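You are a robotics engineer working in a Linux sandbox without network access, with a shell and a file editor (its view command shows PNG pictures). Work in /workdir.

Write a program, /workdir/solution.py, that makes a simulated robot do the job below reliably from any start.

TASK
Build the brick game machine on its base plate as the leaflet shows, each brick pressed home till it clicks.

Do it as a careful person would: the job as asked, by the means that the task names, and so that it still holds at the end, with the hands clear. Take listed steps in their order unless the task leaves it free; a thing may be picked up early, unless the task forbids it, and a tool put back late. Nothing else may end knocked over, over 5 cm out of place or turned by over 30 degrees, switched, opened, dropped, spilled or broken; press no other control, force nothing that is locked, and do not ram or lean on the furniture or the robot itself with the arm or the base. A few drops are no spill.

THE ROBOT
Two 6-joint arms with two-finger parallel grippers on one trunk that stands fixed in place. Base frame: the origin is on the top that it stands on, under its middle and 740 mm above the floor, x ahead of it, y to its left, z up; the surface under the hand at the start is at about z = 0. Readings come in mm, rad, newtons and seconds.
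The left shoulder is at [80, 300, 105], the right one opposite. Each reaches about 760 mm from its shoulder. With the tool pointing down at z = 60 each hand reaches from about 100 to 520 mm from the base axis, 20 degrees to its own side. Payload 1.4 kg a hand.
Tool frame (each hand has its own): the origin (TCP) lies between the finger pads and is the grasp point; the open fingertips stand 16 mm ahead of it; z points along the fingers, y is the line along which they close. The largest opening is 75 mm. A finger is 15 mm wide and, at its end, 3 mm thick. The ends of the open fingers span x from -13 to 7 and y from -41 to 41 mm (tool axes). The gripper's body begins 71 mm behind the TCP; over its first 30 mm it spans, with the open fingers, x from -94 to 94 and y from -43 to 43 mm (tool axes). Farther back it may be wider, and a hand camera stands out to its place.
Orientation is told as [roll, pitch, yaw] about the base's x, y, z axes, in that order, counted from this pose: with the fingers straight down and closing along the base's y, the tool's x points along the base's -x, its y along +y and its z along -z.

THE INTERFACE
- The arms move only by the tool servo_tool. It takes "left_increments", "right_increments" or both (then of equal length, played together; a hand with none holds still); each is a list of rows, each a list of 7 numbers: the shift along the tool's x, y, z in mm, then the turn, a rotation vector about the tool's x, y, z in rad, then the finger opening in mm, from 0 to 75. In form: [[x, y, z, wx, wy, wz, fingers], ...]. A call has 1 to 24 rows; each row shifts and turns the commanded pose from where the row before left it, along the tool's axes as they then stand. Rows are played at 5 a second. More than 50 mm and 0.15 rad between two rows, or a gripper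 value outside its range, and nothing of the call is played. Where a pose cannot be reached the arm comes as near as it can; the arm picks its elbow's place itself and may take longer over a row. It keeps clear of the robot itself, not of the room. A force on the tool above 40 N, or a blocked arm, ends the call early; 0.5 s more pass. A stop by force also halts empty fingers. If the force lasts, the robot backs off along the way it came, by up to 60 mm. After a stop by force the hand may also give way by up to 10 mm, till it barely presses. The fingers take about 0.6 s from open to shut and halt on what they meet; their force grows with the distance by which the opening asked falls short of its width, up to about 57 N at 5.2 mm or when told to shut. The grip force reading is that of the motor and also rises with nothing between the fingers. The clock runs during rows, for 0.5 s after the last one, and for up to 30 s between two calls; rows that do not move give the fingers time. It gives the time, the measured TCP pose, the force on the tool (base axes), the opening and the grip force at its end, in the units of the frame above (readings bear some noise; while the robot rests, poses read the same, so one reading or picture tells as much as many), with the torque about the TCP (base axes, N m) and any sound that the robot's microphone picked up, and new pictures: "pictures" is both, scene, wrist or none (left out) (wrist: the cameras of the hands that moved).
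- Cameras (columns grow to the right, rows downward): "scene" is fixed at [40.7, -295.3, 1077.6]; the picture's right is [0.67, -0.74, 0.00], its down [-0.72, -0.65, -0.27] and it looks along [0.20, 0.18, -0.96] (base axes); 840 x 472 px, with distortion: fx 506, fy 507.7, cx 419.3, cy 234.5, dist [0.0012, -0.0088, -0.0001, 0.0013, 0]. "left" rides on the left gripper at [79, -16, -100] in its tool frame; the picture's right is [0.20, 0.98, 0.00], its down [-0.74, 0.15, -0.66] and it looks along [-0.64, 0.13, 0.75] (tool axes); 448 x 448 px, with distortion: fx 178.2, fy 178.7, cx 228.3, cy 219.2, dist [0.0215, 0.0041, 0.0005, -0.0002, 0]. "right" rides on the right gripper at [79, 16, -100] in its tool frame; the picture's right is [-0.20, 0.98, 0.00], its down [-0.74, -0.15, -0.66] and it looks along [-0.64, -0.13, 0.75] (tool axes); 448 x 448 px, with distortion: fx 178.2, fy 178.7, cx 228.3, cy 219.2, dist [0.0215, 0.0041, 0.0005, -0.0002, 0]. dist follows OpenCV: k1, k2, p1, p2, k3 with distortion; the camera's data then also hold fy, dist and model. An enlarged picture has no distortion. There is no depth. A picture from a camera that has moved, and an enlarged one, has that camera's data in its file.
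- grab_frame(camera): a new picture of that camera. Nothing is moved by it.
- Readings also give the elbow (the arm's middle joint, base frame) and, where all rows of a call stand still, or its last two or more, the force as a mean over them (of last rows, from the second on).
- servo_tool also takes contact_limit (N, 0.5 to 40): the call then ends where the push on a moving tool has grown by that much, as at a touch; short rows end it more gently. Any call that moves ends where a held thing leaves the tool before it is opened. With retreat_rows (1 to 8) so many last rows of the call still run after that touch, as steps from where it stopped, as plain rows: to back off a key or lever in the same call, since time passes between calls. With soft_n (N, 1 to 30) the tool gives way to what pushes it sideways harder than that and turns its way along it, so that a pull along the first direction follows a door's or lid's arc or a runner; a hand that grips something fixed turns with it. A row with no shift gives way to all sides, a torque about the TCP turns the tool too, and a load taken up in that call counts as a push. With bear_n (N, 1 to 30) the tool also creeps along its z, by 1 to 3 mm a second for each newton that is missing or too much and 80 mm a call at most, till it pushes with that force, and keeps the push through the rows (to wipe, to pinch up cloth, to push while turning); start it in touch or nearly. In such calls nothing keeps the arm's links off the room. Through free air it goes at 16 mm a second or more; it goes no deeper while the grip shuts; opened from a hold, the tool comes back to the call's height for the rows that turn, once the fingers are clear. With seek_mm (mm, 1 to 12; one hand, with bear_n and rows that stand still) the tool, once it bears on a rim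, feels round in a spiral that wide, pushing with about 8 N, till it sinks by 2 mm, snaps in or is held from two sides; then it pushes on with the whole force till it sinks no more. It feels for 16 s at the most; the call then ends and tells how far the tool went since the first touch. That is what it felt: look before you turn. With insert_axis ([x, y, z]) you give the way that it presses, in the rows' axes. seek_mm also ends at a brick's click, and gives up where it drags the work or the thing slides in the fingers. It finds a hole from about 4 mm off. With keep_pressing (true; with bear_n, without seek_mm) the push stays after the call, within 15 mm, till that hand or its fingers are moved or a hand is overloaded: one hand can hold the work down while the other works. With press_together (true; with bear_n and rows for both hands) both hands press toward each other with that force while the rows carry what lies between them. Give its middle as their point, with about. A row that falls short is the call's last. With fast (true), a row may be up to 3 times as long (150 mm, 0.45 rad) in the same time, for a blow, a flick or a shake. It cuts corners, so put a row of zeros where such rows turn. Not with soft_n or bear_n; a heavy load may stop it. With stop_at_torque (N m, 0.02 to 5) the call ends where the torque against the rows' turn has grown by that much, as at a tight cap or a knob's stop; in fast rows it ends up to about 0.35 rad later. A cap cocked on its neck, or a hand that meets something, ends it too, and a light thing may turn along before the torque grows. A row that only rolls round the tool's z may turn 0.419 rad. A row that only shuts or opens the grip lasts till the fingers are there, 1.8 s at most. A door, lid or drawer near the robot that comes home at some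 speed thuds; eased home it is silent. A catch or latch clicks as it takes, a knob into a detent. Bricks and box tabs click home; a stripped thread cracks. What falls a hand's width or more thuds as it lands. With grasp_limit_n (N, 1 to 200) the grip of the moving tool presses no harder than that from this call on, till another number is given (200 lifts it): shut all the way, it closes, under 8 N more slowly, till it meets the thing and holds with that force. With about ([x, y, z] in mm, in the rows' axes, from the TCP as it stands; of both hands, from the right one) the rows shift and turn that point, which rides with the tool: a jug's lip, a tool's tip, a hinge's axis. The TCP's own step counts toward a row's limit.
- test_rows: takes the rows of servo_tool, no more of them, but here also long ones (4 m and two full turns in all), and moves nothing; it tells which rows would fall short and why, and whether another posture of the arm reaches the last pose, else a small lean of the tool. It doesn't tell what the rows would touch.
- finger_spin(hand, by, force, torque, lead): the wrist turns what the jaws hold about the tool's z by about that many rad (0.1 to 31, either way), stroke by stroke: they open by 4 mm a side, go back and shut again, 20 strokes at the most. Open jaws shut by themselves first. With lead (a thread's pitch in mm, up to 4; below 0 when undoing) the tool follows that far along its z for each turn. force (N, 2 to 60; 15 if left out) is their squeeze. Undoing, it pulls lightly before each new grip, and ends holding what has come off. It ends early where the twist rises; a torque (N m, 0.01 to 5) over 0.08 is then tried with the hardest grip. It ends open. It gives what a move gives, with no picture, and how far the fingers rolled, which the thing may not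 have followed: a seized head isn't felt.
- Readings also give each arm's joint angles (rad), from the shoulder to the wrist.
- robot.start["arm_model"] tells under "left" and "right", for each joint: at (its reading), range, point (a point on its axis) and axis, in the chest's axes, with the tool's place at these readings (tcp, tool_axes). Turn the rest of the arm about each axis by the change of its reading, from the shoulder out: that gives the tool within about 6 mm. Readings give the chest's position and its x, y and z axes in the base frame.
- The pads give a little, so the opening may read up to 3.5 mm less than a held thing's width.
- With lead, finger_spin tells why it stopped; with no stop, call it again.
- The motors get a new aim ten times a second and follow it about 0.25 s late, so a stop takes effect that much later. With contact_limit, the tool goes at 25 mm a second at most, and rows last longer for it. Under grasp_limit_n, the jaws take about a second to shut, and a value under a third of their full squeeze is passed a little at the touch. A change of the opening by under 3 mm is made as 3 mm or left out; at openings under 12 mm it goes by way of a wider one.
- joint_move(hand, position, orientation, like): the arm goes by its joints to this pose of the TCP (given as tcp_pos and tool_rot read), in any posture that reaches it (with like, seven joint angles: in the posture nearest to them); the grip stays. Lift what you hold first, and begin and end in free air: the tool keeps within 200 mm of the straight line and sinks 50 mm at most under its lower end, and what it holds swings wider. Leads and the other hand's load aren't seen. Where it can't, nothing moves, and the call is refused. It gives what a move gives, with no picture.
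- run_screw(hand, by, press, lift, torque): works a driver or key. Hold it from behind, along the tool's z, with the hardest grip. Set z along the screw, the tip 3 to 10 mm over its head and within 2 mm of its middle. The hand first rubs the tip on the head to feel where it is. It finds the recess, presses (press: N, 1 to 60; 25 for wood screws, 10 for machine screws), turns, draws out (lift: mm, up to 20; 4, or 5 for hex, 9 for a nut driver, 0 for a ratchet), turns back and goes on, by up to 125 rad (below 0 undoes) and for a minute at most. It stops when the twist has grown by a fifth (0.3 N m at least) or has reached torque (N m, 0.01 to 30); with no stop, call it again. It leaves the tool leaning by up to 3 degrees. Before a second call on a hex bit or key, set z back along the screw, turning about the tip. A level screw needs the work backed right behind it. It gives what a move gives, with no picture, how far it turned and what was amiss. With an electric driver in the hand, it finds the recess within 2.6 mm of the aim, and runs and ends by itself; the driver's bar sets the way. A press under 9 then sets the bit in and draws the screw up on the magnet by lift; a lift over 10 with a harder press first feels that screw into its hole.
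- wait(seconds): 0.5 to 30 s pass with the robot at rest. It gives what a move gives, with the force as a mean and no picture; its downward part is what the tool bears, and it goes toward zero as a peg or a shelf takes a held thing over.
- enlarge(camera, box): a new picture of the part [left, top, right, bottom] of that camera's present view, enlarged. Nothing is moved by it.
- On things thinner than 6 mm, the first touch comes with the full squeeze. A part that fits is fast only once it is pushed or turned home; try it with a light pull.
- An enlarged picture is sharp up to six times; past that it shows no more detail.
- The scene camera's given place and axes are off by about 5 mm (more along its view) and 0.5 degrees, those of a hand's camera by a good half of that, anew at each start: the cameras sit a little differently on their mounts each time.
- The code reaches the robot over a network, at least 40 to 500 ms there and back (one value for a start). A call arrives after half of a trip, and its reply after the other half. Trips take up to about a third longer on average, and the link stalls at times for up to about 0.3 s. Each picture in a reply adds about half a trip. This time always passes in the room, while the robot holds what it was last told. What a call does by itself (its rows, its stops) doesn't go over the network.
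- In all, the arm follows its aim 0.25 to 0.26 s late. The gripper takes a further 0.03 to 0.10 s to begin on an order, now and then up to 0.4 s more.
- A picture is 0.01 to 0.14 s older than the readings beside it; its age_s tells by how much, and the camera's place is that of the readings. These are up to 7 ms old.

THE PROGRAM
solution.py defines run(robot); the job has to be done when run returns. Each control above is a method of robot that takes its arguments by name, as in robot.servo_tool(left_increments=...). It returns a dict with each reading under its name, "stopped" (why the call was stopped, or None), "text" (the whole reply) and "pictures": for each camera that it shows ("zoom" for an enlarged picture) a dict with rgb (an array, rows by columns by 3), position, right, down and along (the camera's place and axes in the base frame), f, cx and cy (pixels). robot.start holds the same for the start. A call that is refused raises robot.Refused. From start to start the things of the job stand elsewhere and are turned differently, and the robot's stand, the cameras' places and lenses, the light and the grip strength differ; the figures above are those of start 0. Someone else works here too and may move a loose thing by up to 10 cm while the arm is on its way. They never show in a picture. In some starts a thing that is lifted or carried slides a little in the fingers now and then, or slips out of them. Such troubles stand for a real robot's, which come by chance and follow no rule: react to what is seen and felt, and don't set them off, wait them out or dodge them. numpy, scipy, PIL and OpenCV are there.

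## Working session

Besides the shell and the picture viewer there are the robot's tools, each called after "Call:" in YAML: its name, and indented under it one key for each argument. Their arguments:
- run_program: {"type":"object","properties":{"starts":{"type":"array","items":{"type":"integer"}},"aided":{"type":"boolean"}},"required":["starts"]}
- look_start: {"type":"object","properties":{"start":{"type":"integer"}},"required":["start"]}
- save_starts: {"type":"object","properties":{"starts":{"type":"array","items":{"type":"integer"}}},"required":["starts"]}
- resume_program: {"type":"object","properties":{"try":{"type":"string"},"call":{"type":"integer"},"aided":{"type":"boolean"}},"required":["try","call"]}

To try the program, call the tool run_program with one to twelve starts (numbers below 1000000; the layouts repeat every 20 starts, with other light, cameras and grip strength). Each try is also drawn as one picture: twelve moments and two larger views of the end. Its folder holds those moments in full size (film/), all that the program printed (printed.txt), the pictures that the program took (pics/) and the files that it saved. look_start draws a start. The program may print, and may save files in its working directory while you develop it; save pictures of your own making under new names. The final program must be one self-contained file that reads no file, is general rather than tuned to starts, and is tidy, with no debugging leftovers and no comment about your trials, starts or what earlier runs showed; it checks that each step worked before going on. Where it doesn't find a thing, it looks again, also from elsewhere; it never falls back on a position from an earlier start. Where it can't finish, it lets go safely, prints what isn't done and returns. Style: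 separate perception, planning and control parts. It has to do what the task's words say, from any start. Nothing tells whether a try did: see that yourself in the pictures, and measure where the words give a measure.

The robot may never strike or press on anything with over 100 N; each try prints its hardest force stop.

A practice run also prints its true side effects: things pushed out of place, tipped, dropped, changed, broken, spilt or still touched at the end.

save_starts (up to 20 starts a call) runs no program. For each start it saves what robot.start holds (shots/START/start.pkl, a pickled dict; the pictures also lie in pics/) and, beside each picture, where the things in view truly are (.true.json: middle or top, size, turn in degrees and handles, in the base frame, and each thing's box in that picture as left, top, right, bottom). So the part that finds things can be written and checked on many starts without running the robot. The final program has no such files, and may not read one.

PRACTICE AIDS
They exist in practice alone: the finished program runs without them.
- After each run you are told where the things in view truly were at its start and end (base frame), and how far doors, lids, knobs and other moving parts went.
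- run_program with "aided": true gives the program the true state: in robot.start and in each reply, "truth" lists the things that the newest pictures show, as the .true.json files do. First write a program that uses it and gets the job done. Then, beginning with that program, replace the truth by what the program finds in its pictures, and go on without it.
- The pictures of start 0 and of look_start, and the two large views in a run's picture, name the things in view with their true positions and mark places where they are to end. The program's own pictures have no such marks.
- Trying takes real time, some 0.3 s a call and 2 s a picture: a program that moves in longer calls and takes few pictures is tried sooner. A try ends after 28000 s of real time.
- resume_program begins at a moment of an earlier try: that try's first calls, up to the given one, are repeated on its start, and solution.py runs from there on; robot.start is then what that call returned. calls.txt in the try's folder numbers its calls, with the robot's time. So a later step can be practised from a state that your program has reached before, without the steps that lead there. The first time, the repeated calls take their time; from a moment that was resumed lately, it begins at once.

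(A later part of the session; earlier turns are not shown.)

```bash
cd /workdir && ls && wc -l src/*.py && cat mk.sh && cat src/00_head.py src/10_geometry.py src/15_arm_model.py
```

```text
mk.sh
pics
runs
shots
solution.py
src
start0
tmp
   16 src/00_head.py
  102 src/10_geometry.py
  122 src/15_arm_model.py
   95 src/20_kit.py
  298 src/30_edges.py
  141 src/33_world.py
  175 src/35_find.py
   68 src/36_calibrate.py
  195 src/50_space.py
  216 src/55_grasps.py
  116 src/60_arm.py
 1544 total
cat src/[0-8]*.py tmp/xlib.py tmp/x.py > solution.py
"""Builds the brick game machine of the leaflet on its base plate.

Lengths are in mm, angles in rad, forces in N. A pose is a 4 x 4 matrix; a
twist is a shift followed by a rotation vector, both in the axes of the pose
that it changes.
"""
import collections
import functools
import itertools
from dataclasses import dataclass, field

import cv2
import numpy as np
from scipy.optimize import least_squares
from scipy.spatial import ConvexHull
from scipy.spatial.transform import Rotation


# =============================================================================
# Geometry
# =============================================================================

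X, Y, Z = np.eye(3)
ORIGIN = np.zeros(3)


def rot(vector):
    return cv2.Rodrigues(np.asarray(vector, float))[0]


def rotvec(matrix):
    return Rotation.from_matrix(matrix).as_rotvec()


def pose(rotation=None, position=ORIGIN):
    result = np.eye(4)
    if rotation is not None:
        result[:3, :3] = rotation
    result[:3, 3] = position
    return result


def shift(vector):
    return pose(None, vector)


def turn(vector):
    return pose(rot(vector))


def inverse(frame):
    return pose(frame[:3, :3].T, -frame[:3, :3].T @ frame[:3, 3])


def apply(frame, points):
    return np.asarray(points) @ frame[:3, :3].T + frame[:3, 3]


def twisted(frame, twist):
    return frame @ pose(rot(twist[3:]), twist[:3])


def twist_between(start, end):
    step = inverse(start) @ end
    return np.r_[step[:3, 3], rotvec(step[:3, :3])]


def norm(vectors):
    return np.linalg.norm(vectors, axis=-1)


def unit(vectors):
    return vectors / np.maximum(norm(vectors), 1e-9)[..., None]


def wrap(angle, period=2 * np.pi):
    return (angle + period / 2) % period - period / 2


def heading(frame):
    return np.arctan2(frame[1, 0], frame[0, 0])


def ring(count):
    angles = (np.arange(count) + 0.5) * 2 * np.pi / count
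    return np.c_[np.cos(angles), np.sin(angles), np.zeros(count)]


def box(low, high):
    return np.array(list(itertools.product(*zip(low, high))), float)


class Solid:
    """A convex body, given by its corners and the planes of its faces."""

    def __init__(self, corners, planes=None):
        self.corners = np.asarray(corners, float)
        if planes is None:
            planes = np.unique(ConvexHull(self.corners).equations.round(6) + 0.0, axis=0)
        self.planes = planes

    def moved(self, frame):
        normals = self.planes[:, :3] @ frame[:3, :3].T
        return Solid(apply(frame, self.corners), np.c_[normals, self.planes[:, 3] - normals @ frame[:3, 3]])

    def distance(self, points):
        """How far the points lie outside of the farthest face plane."""
        return (points @ self.planes[:, :3].T + self.planes[:, 3]).max(-1)

    def blocks(self, points, eye, margin):
        """Whether the body, grown by the margin, lies between the points and the eye."""
        height = points @ self.planes[:, :3].T + self.planes[:, 3] - margin
        slope = (eye - points) @ self.planes[:, :3].T
        slope[np.abs(slope) < 1e-9] = 1e-9
        crossing = -height / slope
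        enter = np.where(slope < 0, crossing, 0).max(1)
        leave = np.where(slope > 0, crossing, 1).min(1)
        return np.maximum(enter, 0) < np.minimum(leave, 1)


# =============================================================================
# Models of the arms and grippers
# =============================================================================

HANDS = {"left": 1, "right": -1}
MOVING_JOINTS = [0, 1, 3, 4, 5, 6]
JOINT_STIFFNESS = np.array([80, 80, 80, 10, 10, 10]) * 1e3
TOOL_DOWN = np.diag([-1.0, 1.0, -1.0])
FULL_OPENING = 75.0
TIP = 16.0
FINGER_SECTIONS = [(TIP, -5.5, 2.4), (-7.0, -23.3, 6.8), (-42.0, -58.0, 23.0), (-52.0, -95.0, 28.0)]


class Chain:
    """Kinematics of one arm: a turning base, three pitch joints, a sideways wrist joint and a roll."""

    def __init__(self, model, chest, side):
        at = np.array(model["at"])[MOVING_JOINTS]
        base, shoulder, elbow, wrist, hinge, roll = np.array(model["point"])[MOVING_JOINTS] + chest
        hinge_axis = unit(np.array(model["axis"][MOVING_JOINTS[4]]))
        crossing = hinge + hinge_axis * ((roll - hinge) @ hinge_axis)
        self.mirror = -side
        self.limits = np.array(model["range"])[MOVING_JOINTS]
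        self.base = np.r_[base[:2], shoulder[2]]
        self.shoulder = norm(shoulder - self.base)
        self.upper_arm, self.forearm, self.wrist = norm(elbow - shoulder), norm(wrist - elbow), norm(crossing - wrist)
        self.crook = np.arccos((wrist - elbow)[2] / self.forearm) - at[1] - at[2]
        self.tool = np.array(model["tool_axes"]) @ (np.array(model["tcp"]) + chest - crossing)

    def skeleton(self, q):
        """A point on each joint's axis, the axes, and the tool's pose."""
        facing = rot(Z * self.mirror * q[0])
        ahead, across = facing[:, 0], facing[:, 1]
        points = [self.base, self.base + ahead * self.shoulder]
        for length, angle in ((self.upper_arm, q[1]), (self.forearm, q[1] + q[2] + self.crook),
                              (self.wrist, q[1] + q[2] + q[3])):
            points.append(points[-1] + length * (ahead * np.sin(angle) + Z * np.cos(angle)))
        wrist = facing @ rot(Y * (q[1] + q[2] + q[3]))
        tool = wrist @ rot(X * self.mirror * (q[4] - np.pi / 2)) @ rot(Z * self.mirror * q[5])
        axes = [Z * self.mirror, across, across, across, wrist[:, 0] * self.mirror, tool[:, 2] * self.mirror]
        return np.array(points + points[-1:]), np.array(axes), pose(tool, points[-1] + tool @ self.tool)

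    def forward(self, q):
        return self.skeleton(q)[2]

    def jacobian(self, q, point=ORIGIN):
        """How a point of the tool frame moves and turns with the joints, in base axes."""
        points, axes, tool = self.skeleton(q)
        return np.c_[np.cross(axes, apply(tool, point) - points), axes].T

    def solve(self, tool):
        """Joint angles for a tool pose with the elbow up, or None if it is too far or too near."""
        x, y, z = apply(tool, -self.tool) - self.base
        bearing = np.arctan2(y, x)
        local = rot(-Z * bearing) @ tool[:3, :3]
        sideways = np.arcsin(np.clip(-local[1, 2], -1, 1))
        pitch = np.arctan2(local[0, 2], local[2, 2]) % (2 * np.pi)
        roll = heading(rot(-X * sideways) @ rot(-Y * pitch) @ local)
        out = np.hypot(x, y) - self.shoulder - self.wrist * np.sin(pitch)
        up = z - self.wrist * np.cos(pitch)
        cosine = (out ** 2 + up ** 2 - self.upper_arm ** 2 - self.forearm ** 2) / (2 * self.upper_arm * self.forearm)
        if abs(cosine) > 1:
            return None
        bend = np.arccos(cosine)
        lean = np.arctan2(out, up) - np.arctan2(self.forearm * np.sin(bend), self.upper_arm + self.forearm * cosine)
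        elbow = bend - self.crook
        return np.array([self.mirror * bearing, lean, elbow, pitch - lean - elbow,
                         np.pi / 2 + self.mirror * sideways, self.mirror * roll])

    def slack(self, q):
        """Angle left to the nearest joint limit; a nearly straight elbow counts as one."""
        if q is None:
            return -1.0
        return min((q - self.limits[:, 0]).min(), (self.limits[:, 1] - q).min(), q[2] + self.crook - 0.3)


def tool_pose(position, yaw=0.0, pitch=0.0, roll=0.0):
    return pose(rot(Z * yaw) @ rot(Y * pitch) @ rot(X * roll) @ TOOL_DOWN, position)


def finger_solids(opening, sections=3):
    """Both fingers in the tool frame, section by section from the tips."""
    return [Solid([(x, side * (opening / 2 + y), z) for z, back, thickness in FINGER_SECTIONS[k:k + 2]
                   for x in (back, 6.5) for y in (0, thickness)])
            for k in range(sections) for side in (-1, 1)]


class Calibration:
    """Where tool and hand camera truly are, given the motors' angles and the way each last pushed."""

    GEAR_PLAY = np.array([2.4, 0.8, 0.6, 2.0, 1.7, 1.2]) * 1e-3
    SAG_PER_MM = np.array([0, 8, 10, 0, 0, 0]) * 1e-3 / 300
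    USUAL_ERROR = np.array([4.5, 5.0, 3.0, 0.025, 0.04, 0.045])
    HAND_CENTRE = np.array([-44.0, 0, -130.0])

    def __init__(self, chain, mount):
        self.chain = chain
        middle = chain.solve(tool_pose(chain.base + [290, 0, -25]))
        self._usual_offsets = np.linalg.solve(chain.jacobian(middle), np.diag(self.USUAL_ERROR))
        self.set_mount(mount)

    def set_mount(self, mount):
        self._measured_mount = mount
        self.adjust(np.zeros(12))

    def adjust(self, values):
        """Takes the tool's error amid the workspace, then a turn and a shift of the camera, in usual sizes."""
        self.offsets = self._usual_offsets @ values[:6]
        self.mount = (shift(TIP * Z + values[9:] * 0.7) @ turn(values[6:9] * 0.004) @ shift(-TIP * Z)
                      @ self._measured_mount)

    def deviation(self, q):
        return self.offsets - self.SAG_PER_MM * self.chain.jacobian(q, self.HAND_CENTRE)[2]

    def tool(self, q, push=0.0):
        return self.chain.forward(q + self.deviation(q) - self.GEAR_PLAY * push)

    def solve(self, tool):
        q = self.chain.solve(tool)
        return None if q is None else q - self.deviation(q)
```

```bash
cd /workdir && cat src/20_kit.py src/30_edges.py
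```

```text
# =============================================================================
# The kit and the leaflet
# =============================================================================

PITCH = 16.0
BRICK_HEIGHT = 19.2
PLATE_HEIGHT = 6.4
SLOPE_LIP = 3.2
SIDE_PLAY = 0.3
STUD_HEIGHT = 4.1
STUD_RADIUS = 4.7
HOLE_RADIUS = 2.95
BOARD_HEIGHT = 9.0
BOARD_SIZE = np.array([300.0, 800.0])


class Kind:
    """A sort of piece. Its frame lies in the middle of its foot, x along it and z up."""

    def __init__(self, name, colour, length, width, height, form="box"):
        self.name, self.colour, self.height, self.form = name, colour, height, form
        self.look = colour, length, width, form
        self.half = np.array([length, width]) * PITCH / 2 - SIDE_PLAY
        a, b = self.half
        corners = box([-a, -b, 0], [a, b, height])
        self.studs = np.array([[(i - (length - 1) / 2) * PITCH, (j - (width - 1) / 2) * PITCH, height]
                               for i in range(length) for j in range(width)])
        self.symmetry = 4 if length == width else 2
        if form == "slope":
            profile = [(-b, 0), (-b, SLOPE_LIP), (0, height), (b, height), (b, 0)]
            corners = [(x, y, z) for x in (-a, a) for y, z in profile]
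            self.studs = self.studs[self.studs[:, 1] > 0]
            self.symmetry = 1
        elif form == "round":
            corners = np.r_[ring(24) * a, ring(24) * a + height * Z]
            self.symmetry = 24
        self.solid = Solid(corners)
        self.centre = height / 2 * Z
        stud_tops = self.studs[:, None] + ring(8) * (STUD_RADIUS - 0.5) + STUD_HEIGHT * Z
        self.extremes = np.r_[self.solid.corners, stud_tops.reshape(-1, 3)]


BASE_PLATE = Kind("grey base plate", "grey", 6, 6, PLATE_HEIGHT)
PURPLE_2X4 = Kind("purple 2x4 brick", "purple", 4, 2, BRICK_HEIGHT)
PURPLE_1X4 = Kind("purple 1x4 brick", "purple", 4, 1, BRICK_HEIGHT)
PURPLE_1X2 = Kind("purple 1x2 brick", "purple", 2, 1, BRICK_HEIGHT)
PURPLE_PLATE = Kind("purple 2x4 plate", "purple", 4, 2, PLATE_HEIGHT)
BLACK_2X2 = Kind("black 2x2 brick", "black", 2, 2, BRICK_HEIGHT)
BLACK_PLATE = Kind("black 2x4 plate", "black", 4, 2, PLATE_HEIGHT)
TEAL_2X4 = Kind("teal 2x4 brick", "teal", 4, 2, BRICK_HEIGHT)
TEAL_SLOPE = Kind("teal sloped brick", "teal", 4, 2, BRICK_HEIGHT, "slope")
YELLOW_2X4 = Kind("yellow 2x4 brick", "yellow", 4, 2, BRICK_HEIGHT)
WHITE_PLATE = Kind("white 1x2 plate", "white", 2, 1, PLATE_HEIGHT)
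RED_ROUND = Kind("red round brick", "red", 1, 1, BRICK_HEIGHT, "round")


@dataclass(eq=False)
class Part:
    """A piece at its place in the frame of the base plate."""
    kind: Kind
    frame: np.ndarray
    step: int = 0


def leaflet_part(step, kind, columns, rows, bricks_below, plates_below=0):
    """Columns count 0 to 5 from the left, rows 0 to 5 from the machine's front."""
    position = [(np.mean(columns) - 2.5) * PITCH, (np.mean(rows) - 2.5) * PITCH,
                bricks_below * BRICK_HEIGHT + (1 + plates_below) * PLATE_HEIGHT]
    runs_backward = np.ptp(rows) > np.ptp(columns)
    return Part(kind, pose(rot(Z * np.pi / 2 * runs_backward), position), step)


LEAFLET = [
    Part(BASE_PLATE, pose(), 1),
    leaflet_part(2, PURPLE_2X4, (1, 4), (1, 2), 0),
    leaflet_part(2, PURPLE_2X4, (1, 4), (3, 4), 0),
    leaflet_part(3, PURPLE_2X4, (1, 4), (3, 4), 1),
    leaflet_part(3, BLACK_2X2, (2, 3), (1, 2), 1),
    leaflet_part(4, PURPLE_1X2, (1, 1), (1, 2), 1),
    leaflet_part(4, PURPLE_1X2, (4, 4), (1, 2), 1),
    leaflet_part(5, PURPLE_2X4, (1, 2), (1, 4), 2),
    leaflet_part(5, PURPLE_2X4, (3, 4), (1, 4), 2),
    leaflet_part(6, TEAL_SLOPE, (1, 4), (2, 3), 3),
    leaflet_part(6, PURPLE_1X4, (1, 4), (4, 4), 3),
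    leaflet_part(7, BLACK_PLATE, (1, 4), (0, 1), 3),
    leaflet_part(8, WHITE_PLATE, (3, 4), (0, 0), 3, 1),
    leaflet_part(8, RED_ROUND, (1, 1), (0, 0), 3, 1),
    leaflet_part(9, TEAL_2X4, (1, 4), (3, 4), 4),
    leaflet_part(10, YELLOW_2X4, (1, 4), (2, 3), 5),
    leaflet_part(10, PURPLE_1X4, (1, 4), (4, 4), 5),
    leaflet_part(11, PURPLE_PLATE, (1, 4), (3, 4), 6),
]
KIT = collections.Counter(part.kind for part in LEAFLET[1:])


# =============================================================================
# Perception: fitting brick models to the edges in a picture
# =============================================================================

EDGE, SMOOTH, RIM, STUD_FOOT = range(4)
DIRECTIONS = 16


def camera_frame(data):
    return pose(rot(rotvec(np.array([data["right"], data["down"], data["along"]]).T)), data["position"])


class Picture:
    """An enlarged picture with its camera's pose and the solids, in the camera's axes, that screen its view."""

    def __init__(self, data, frame, screens=()):
        self.frame, self.screens = frame, list(screens)
        self.rgb = np.ascontiguousarray(data["rgb"])
        self.f = data["f"]
        self.centre = np.array([data["cx"], data["cy"]])
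        self.size = np.array(self.rgb.shape[1::-1])
        self.smooth = cv2.GaussianBlur(self.rgb.astype(np.float32), (0, 0), 0.8)
        self.slopes = [cv2.Sobel(self.smooth, -1, *order, scale=1 / 8) for order in ((1, 0), (0, 1))]
        self.grain = max(0.25, float(np.median(norm(self.slopes[0][::3, ::3]))))
        self._edge_maps = {}

    def halved(self):
        cx, cy = (self.centre - 0.5) / 2
        small = cv2.resize(self.rgb, None, fx=0.5, fy=0.5, interpolation=cv2.INTER_AREA)
        return Picture({"rgb": small, "f": self.f / 2, "cx": cx, "cy": cy}, self.frame, self.screens)

    def project(self, points):
        """Pixels of points given in the camera's axes."""
        return points[..., :2] / np.maximum(points[..., 2:], 1.0) * self.f + self.centre

    def rays(self, pixels):
        flat = (np.asarray(pixels, float) - self.centre) / self.f
        return np.concatenate([flat, np.ones_like(flat[..., :1])], -1)

    def on_level(self, pixels, height):
        """Where the rays of the pixels meet a level plane of the base frame."""
        rays = self.rays(pixels) @ self.frame[:3, :3].T
        return self.frame[:3, 3] + rays * (height - self.frame[2, 3]) / np.minimum(rays[..., 2:], -1e-3)

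    def contains(self, pixels, margin=2):
        return ((pixels >= margin) & (pixels <= self.size - 1 - margin)).all(-1)

    def motion(self, frame, points):
        """Pixels of a body's points, and how they change with a twist of the body."""
        seen = apply(frame, points)
        by_shift = np.zeros((len(points), 2, 3))
        by_shift[:, 0, 0] = by_shift[:, 1, 1] = 1
        by_shift[:, :, 2] = -seen[:, :2] / seen[:, 2:]
        by_shift = by_shift @ frame[:3, :3] * (self.f / seen[:, 2])[:, None, None]
        return self.project(seen), np.concatenate([by_shift, np.cross(points[:, None], by_shift)], 2)

    def sureness(self, slope, colour):
        """From 0 to 1: how clearly a slope of colour stands out from grain and shading."""
        level = 2.2 * self.grain + 0.012 * colour.mean(-1)
        return slope ** 2 / (slope ** 2 + level ** 2)

    def edge_maps(self, blur):
        """Nearness of edges: a map for each direction of brightening, then for each line direction."""
        if blur not in self._edge_maps:
            dx, dy = self.slopes
            angle = 0.5 * np.arctan2(2 * (dx * dy).sum(2), (dx * dx - dy * dy).sum(2))
            across = dx * np.cos(angle)[..., None] + dy * np.sin(angle)[..., None]
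            slope = norm(across)
            rows, columns = np.indices(slope.shape, np.float32)
            crest = np.ones(slope.shape, bool)
            for side in (-1, 1):
                crest &= slope >= cv2.remap(slope, columns + side * np.cos(angle), rows + side * np.sin(angle),
                                            cv2.INTER_LINEAR)
            weight = crest * self.sureness(slope, self.smooth) ** 2
            angle = angle + np.float32(np.pi) * (across.sum(2) < 0)
            maps = []
            for index in range(DIRECTIONS):
                agreement = np.clip(1.5 - np.abs(wrap(angle * (DIRECTIONS / 2 / np.pi) - index, DIRECTIONS)), 0, 1)
                maps.append(cv2.GaussianBlur(weight * agreement, (0, 0), blur) * blur * 2.5)
            maps = np.array(maps)
            maps = np.minimum(np.r_[maps, maps[:DIRECTIONS // 2] + maps[DIRECTIONS // 2:]], 1)
            maps[:, [0, -1]] = maps[:, :, [0, -1]] = 0
            self._edge_maps[blur] = maps
        return self._edge_maps[blur]


@dataclass(eq=False)
class View:
    """What a hand camera took, with the arm's state at that time."""
    data: dict
    calibration: Calibration
    q: np.ndarray
    push: np.ndarray
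    opening: float

    @property
    def camera(self):
        return self.calibration.tool(self.q, self.push) @ self.calibration.mount

    def picture(self):
        fingers = [solid.moved(inverse(self.calibration.mount)) for solid in finger_solids(self.opening)]
        return Picture(self.data, self.camera, fingers)


def sample(image, pixels):
    pixels = pixels.astype(np.float32)
    return cv2.remap(image, pixels[..., 0], pixels[..., 1], cv2.INTER_CUBIC, borderMode=cv2.BORDER_REPLICATE)


class Outline:
    """Points along the edges and stud rims of joined bodies; seams within one colour are left out."""

    def __init__(self, solids, colours, studs=np.zeros((0, 3))):
        self.solids = solids
        self.studs = studs[np.min([solid.distance(studs + Z) for solid in solids], 0) > 0]
        rows = []
        for solid, colour in zip(solids, colours):
            rows += self._edges(solid, [other for other, c in zip(solids, colours) if c == colour and other is not solid])
        for stud, outward in itertools.product(self.studs, ring(12)):
            along = np.cross(Z, outward)
            rows.append([*stud + outward * HOLE_RADIUS + STUD_HEIGHT * Z, *along, *Z, *Z, RIM])
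            rows.append([*stud + outward * STUD_RADIUS, *along, *outward, *Z, STUD_FOOT])
        rows = np.array(rows)
        self.points, self.along, self.face_a, self.face_b = np.split(rows[:, :12], 4, 1)
        self.sort = rows[:, 12].astype(int)

    @classmethod
    def of_parts(cls, parts):
        return cls([part.kind.solid.moved(part.frame) for part in parts], [part.kind.colour for part in parts],
                   np.concatenate([apply(part.frame, part.kind.studs) for part in parts]))

    @classmethod
    @functools.cache
    def of_kind(cls, kind):
        return cls.of_parts([Part(kind, pose())])

    @classmethod
    def of_fingertips(cls, opening):
        outline = cls(finger_solids(opening, 1), ["black", "black"])
        outline.sort[:] = SMOOTH
        return outline

    @staticmethod
    def _edges(solid, alike):
        on_face = np.abs(solid.corners @ solid.planes[:, :3].T + solid.planes[:, 3]) < 1e-3
        for i, j in itertools.combinations(range(len(solid.corners)), 2):
            faces = solid.planes[on_face[i] & on_face[j], :3]
            if len(faces) < 2:
                continue
            span = solid.corners[j] - solid.corners[i]
            count = max(1, round(norm(span) / 2.2))
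            points = solid.corners[i] + np.outer((np.arange(count) + 0.5) / count, span)
            for other in alike:
                points = points[other.distance(points) > 0.5]
            for point in points:
                yield [*point, *unit(span), *faces[0], *faces[1], SMOOTH if faces[0] @ faces[1] > 0.9 else EDGE]

    def visible(self, frame, screens=()):
        """Indices of the points in sight; the frame and the screening solids are in the camera's axes."""
        eye = inverse(frame)[:3, 3]
        view = unit(eye - self.points)
        a, b = (view * self.face_a).sum(1), (view * self.face_b).sum(1)
        facing = np.choose(self.sort, [np.maximum(a, b) > 0.04, a * b < 0, a > 0.35, (a > 0.2) & (b > 0.2)])
        index = np.flatnonzero(facing)
        for solid in self.solids:
            index = index[~solid.blocks(self.points[index], eye, -0.05)]
        for solid in screens:
            index = index[~solid.blocks(apply(frame, self.points[index]), ORIGIN, 1.0)]
        offset = self.points[index, None] - self.studs
        ray = view[index, None]
        rise = np.where(np.abs(ray[..., 2]) < 1e-6, 1e-6, ray[..., 2])
        ends = np.sort([-offset[..., 2] / rise, (STUD_HEIGHT - 0.3 - offset[..., 2]) / rise], 0)
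        nearest = -(offset * ray)[..., :2].sum(2) / np.maximum((ray[..., :2] ** 2).sum(2), 1e-9)
        nearest = np.clip(nearest, np.maximum(ends[0], 1.0), ends[1])
        behind_stud = (ends[1] > 1.0) & (norm((offset + nearest[..., None] * ray)[..., :2]) < STUD_RADIUS + 0.15)
        return index[~behind_stud.any(1)]


@dataclass
class Fit:
    frame: np.ndarray        # the body in the camera's axes
    score: float             # share of its outline that lies on edges
    rim_score: float         # the same for the stud rims alone
    information: np.ndarray  # inverse covariance of a twist of the body, from the picture alone
    count: int               # outline points in sight


class Fitter:
    """Finds the pose of an outline in a picture, from a guess with given standard deviations."""

    def __init__(self, picture, outline, screens=()):
        self.picture, self.outline, self.screens = picture, outline, screens

    def _layout(self, frame, index=None):
        """Visible points: indices, pixels, pixel motion and normals (outward at the studs)."""
        if index is None:
            index = self.outline.visible(frame, self.screens)
            index = index[self.picture.contains(self.picture.project(apply(frame, self.outline.points[index])))]
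        pixels, motion = self.picture.motion(frame, self.outline.points[index])
        along = unit(np.einsum("nij,nj->ni", motion[:, :, :3], self.outline.along[index]))
        return index, pixels, motion, along[:, ::-1] * [-1, 1]

    def search(self, frame, covariance, keep=3):
        """The best distinct poses among many drawn around the guess."""
        index, pixels, motion, normals = self._layout(frame)
        if len(index) < 12:
            return [frame]
        random = np.random.default_rng(0)
        chosen = random.permutation(len(index))[:220]
        pixels, motion, normals = pixels[chosen], motion[chosen], normals[chosen]
        layer = np.round(np.arctan2(normals[:, 1], normals[:, 0]) * DIRECTIONS / 2 / np.pi).astype(int) % DIRECTIONS
        layer = np.where(self.outline.sort[index[chosen]] >= RIM, layer, DIRECTIONS + layer % (DIRECTIONS // 2))
        root = np.linalg.cholesky(covariance)
        _, reach, axes = np.linalg.svd((motion @ root).reshape(-1, 6) / np.sqrt(len(pixels)), full_matrices=False)
        root = root @ axes.T
        effect = (motion @ root).astype(np.float32)
        width, height = self.picture.size
        maps = self.picture.edge_maps(2.0).ravel()

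        def merit(draws):
            single = draws.astype(np.float32)
            u = np.clip(single @ effect[:, 0].T + np.float32(pixels[:, 0] + 0.5), 0, width - 1).astype(np.int32)
            v = np.clip(single @ effect[:, 1].T + np.float32(pixels[:, 1] + 0.5), 0, height - 1).astype(np.int32)
            return maps[(layer * height + v) * width + u].mean(1) - 0.004 * (draws ** 2).sum(1)

        count = int(np.clip(np.prod(1 + reach / 1.5) * 6, 300, 12000))
        draws = np.r_[np.zeros((1, 6)), random.normal(size=(count, 6)) * np.where(reach > 2, 1.2, 0.5)]
        merits = merit(draws)
        best = np.argsort(-merits)[:24]
        draws, merits = draws[best], merits[best]
        for step in (3, 2.5, 2, 1.5, 1.2, 1, 0.7, 0.5):
            trials = draws[:, None] + random.normal(size=(len(draws), 24, 6)) * np.minimum(0.6 * step / reach, 0.6)
            trials[:, 0] = draws
            results = merit(trials.reshape(-1, 6)).reshape(len(draws), -1)
            draws, merits = trials[np.arange(len(draws)), results.argmax(1)], results.max(1)
        distinct = []
        for draw in draws[np.argsort(-merits)]:
            if all(norm((draw - other) * reach) > 3 for other in distinct):
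                distinct.append(draw)
        return [twisted(frame, root @ draw) for draw in distinct[:keep]]

    def _crossings(self, index, pixels, normals, reach):
        """Edges that cross the normals: for each its point's number, its offset and its sureness."""
        steps = np.arange(-reach, reach + 0.01, 0.5)
        line = pixels[:, None] + normals[:, None] * steps[:, None]
        dx, dy = (sample(image, line) for image in self.picture.slopes)
        nx, ny = normals.T[..., None, None]
        across = dx * nx + dy * ny
        slope, aslant = norm(across), norm(dx * ny - dy * nx)
        wrong_way = (self.outline.sort[index] >= RIM)[:, None] & (across.sum(2) < 0)
        weight = self.picture.sureness(slope, sample(self.picture.smooth, line)) ** 2 * ~wrong_way
        weight *= np.exp(-(aslant / (0.6 * slope + 1e-6)) ** 2)
        owner, step = np.nonzero((slope[:, 1:-1] > slope[:, :-2]) & (slope[:, 1:-1] >= slope[:, 2:]))
        before, peak, after = (slope[owner, step + k] for k in range(3))
        offset = steps[step + 1] + 0.25 * (after - before) / (2 * peak - before - after)
        return owner, offset, weight[owner, step + 1]

    def refine(self, frame, guess, covariance):
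        stiffness = np.linalg.inv(covariance)
        for widths in ((2.0, 1.6, 1.3, 1.0), (1.0, 0.8, 0.6, 0.6, 0.5, 0.5, 0.5)):
            index, pixels, motion, normals = self._layout(frame)
            if len(index) < 12:
                return Fit(frame, 0.0, 0.0, np.zeros((6, 6)), len(index))
            owner, offset, sureness = self._crossings(index, pixels, normals, round(3 * widths[0]))
            effect = np.einsum("ni,nij->nj", normals, motion)[owner]
            strayed, twist = twist_between(guess, frame), np.zeros(6)
            for width in widths:
                weight = sureness * np.exp(-0.5 * ((offset - effect @ twist) / width) ** 2)
                weight /= np.bincount(owner, weight, len(index))[owner] + 0.2
                information = effect.T @ (effect * weight[:, None]) / width ** 2
                twist = np.linalg.solve(information + stiffness,
                                        effect.T @ (weight * offset) / width ** 2 - stiffness @ strayed)
            frame = twisted(frame, twist)
        match = np.zeros(len(index))
        np.maximum.at(match, owner, np.sqrt(sureness) * np.exp(-0.5 * ((offset - effect @ twist) / 0.7) ** 2))
        rims = self.outline.sort[index] == RIM
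        return Fit(frame, match.mean(), match[rims].mean() if rims.any() else match.mean(), information, len(index))

    def fit(self, guess, covariance, keep=3):
        """Searches in a smaller picture first where the guess may be off by many pixels."""
        scale = self.picture.f / max(guess[2, 3], 1)
        if scale > 2.2 and scale * np.sqrt(covariance[0, 0] + covariance[1, 1]) > 9:
            coarse = Fitter(self.picture.halved, self.outline, self.screens)
            starts = [coarse.refine(start, guess, covariance).frame for start in coarse.search(guess, covariance, keep)]
        else:
            starts = self.search(guess, covariance, keep)
        best = max((self.refine(start, guess, covariance) for start in starts), key=lambda fit: fit.score)
        return self.refine(best.frame, guess, covariance)


def spread(shifts, turns, about=ORIGIN, axes=np.eye(3)):
    """Covariance of a twist from standard deviations of shifts and of turns about a point, along the axes."""
    lever = np.kron(np.eye(2), axes)
    lever[:3, 3:] = np.cross(about, axes.T).T
    return lever @ np.diag(np.r_[np.ones(3) * shifts, np.ones(3) * turns] ** 2) @ lever.T
```

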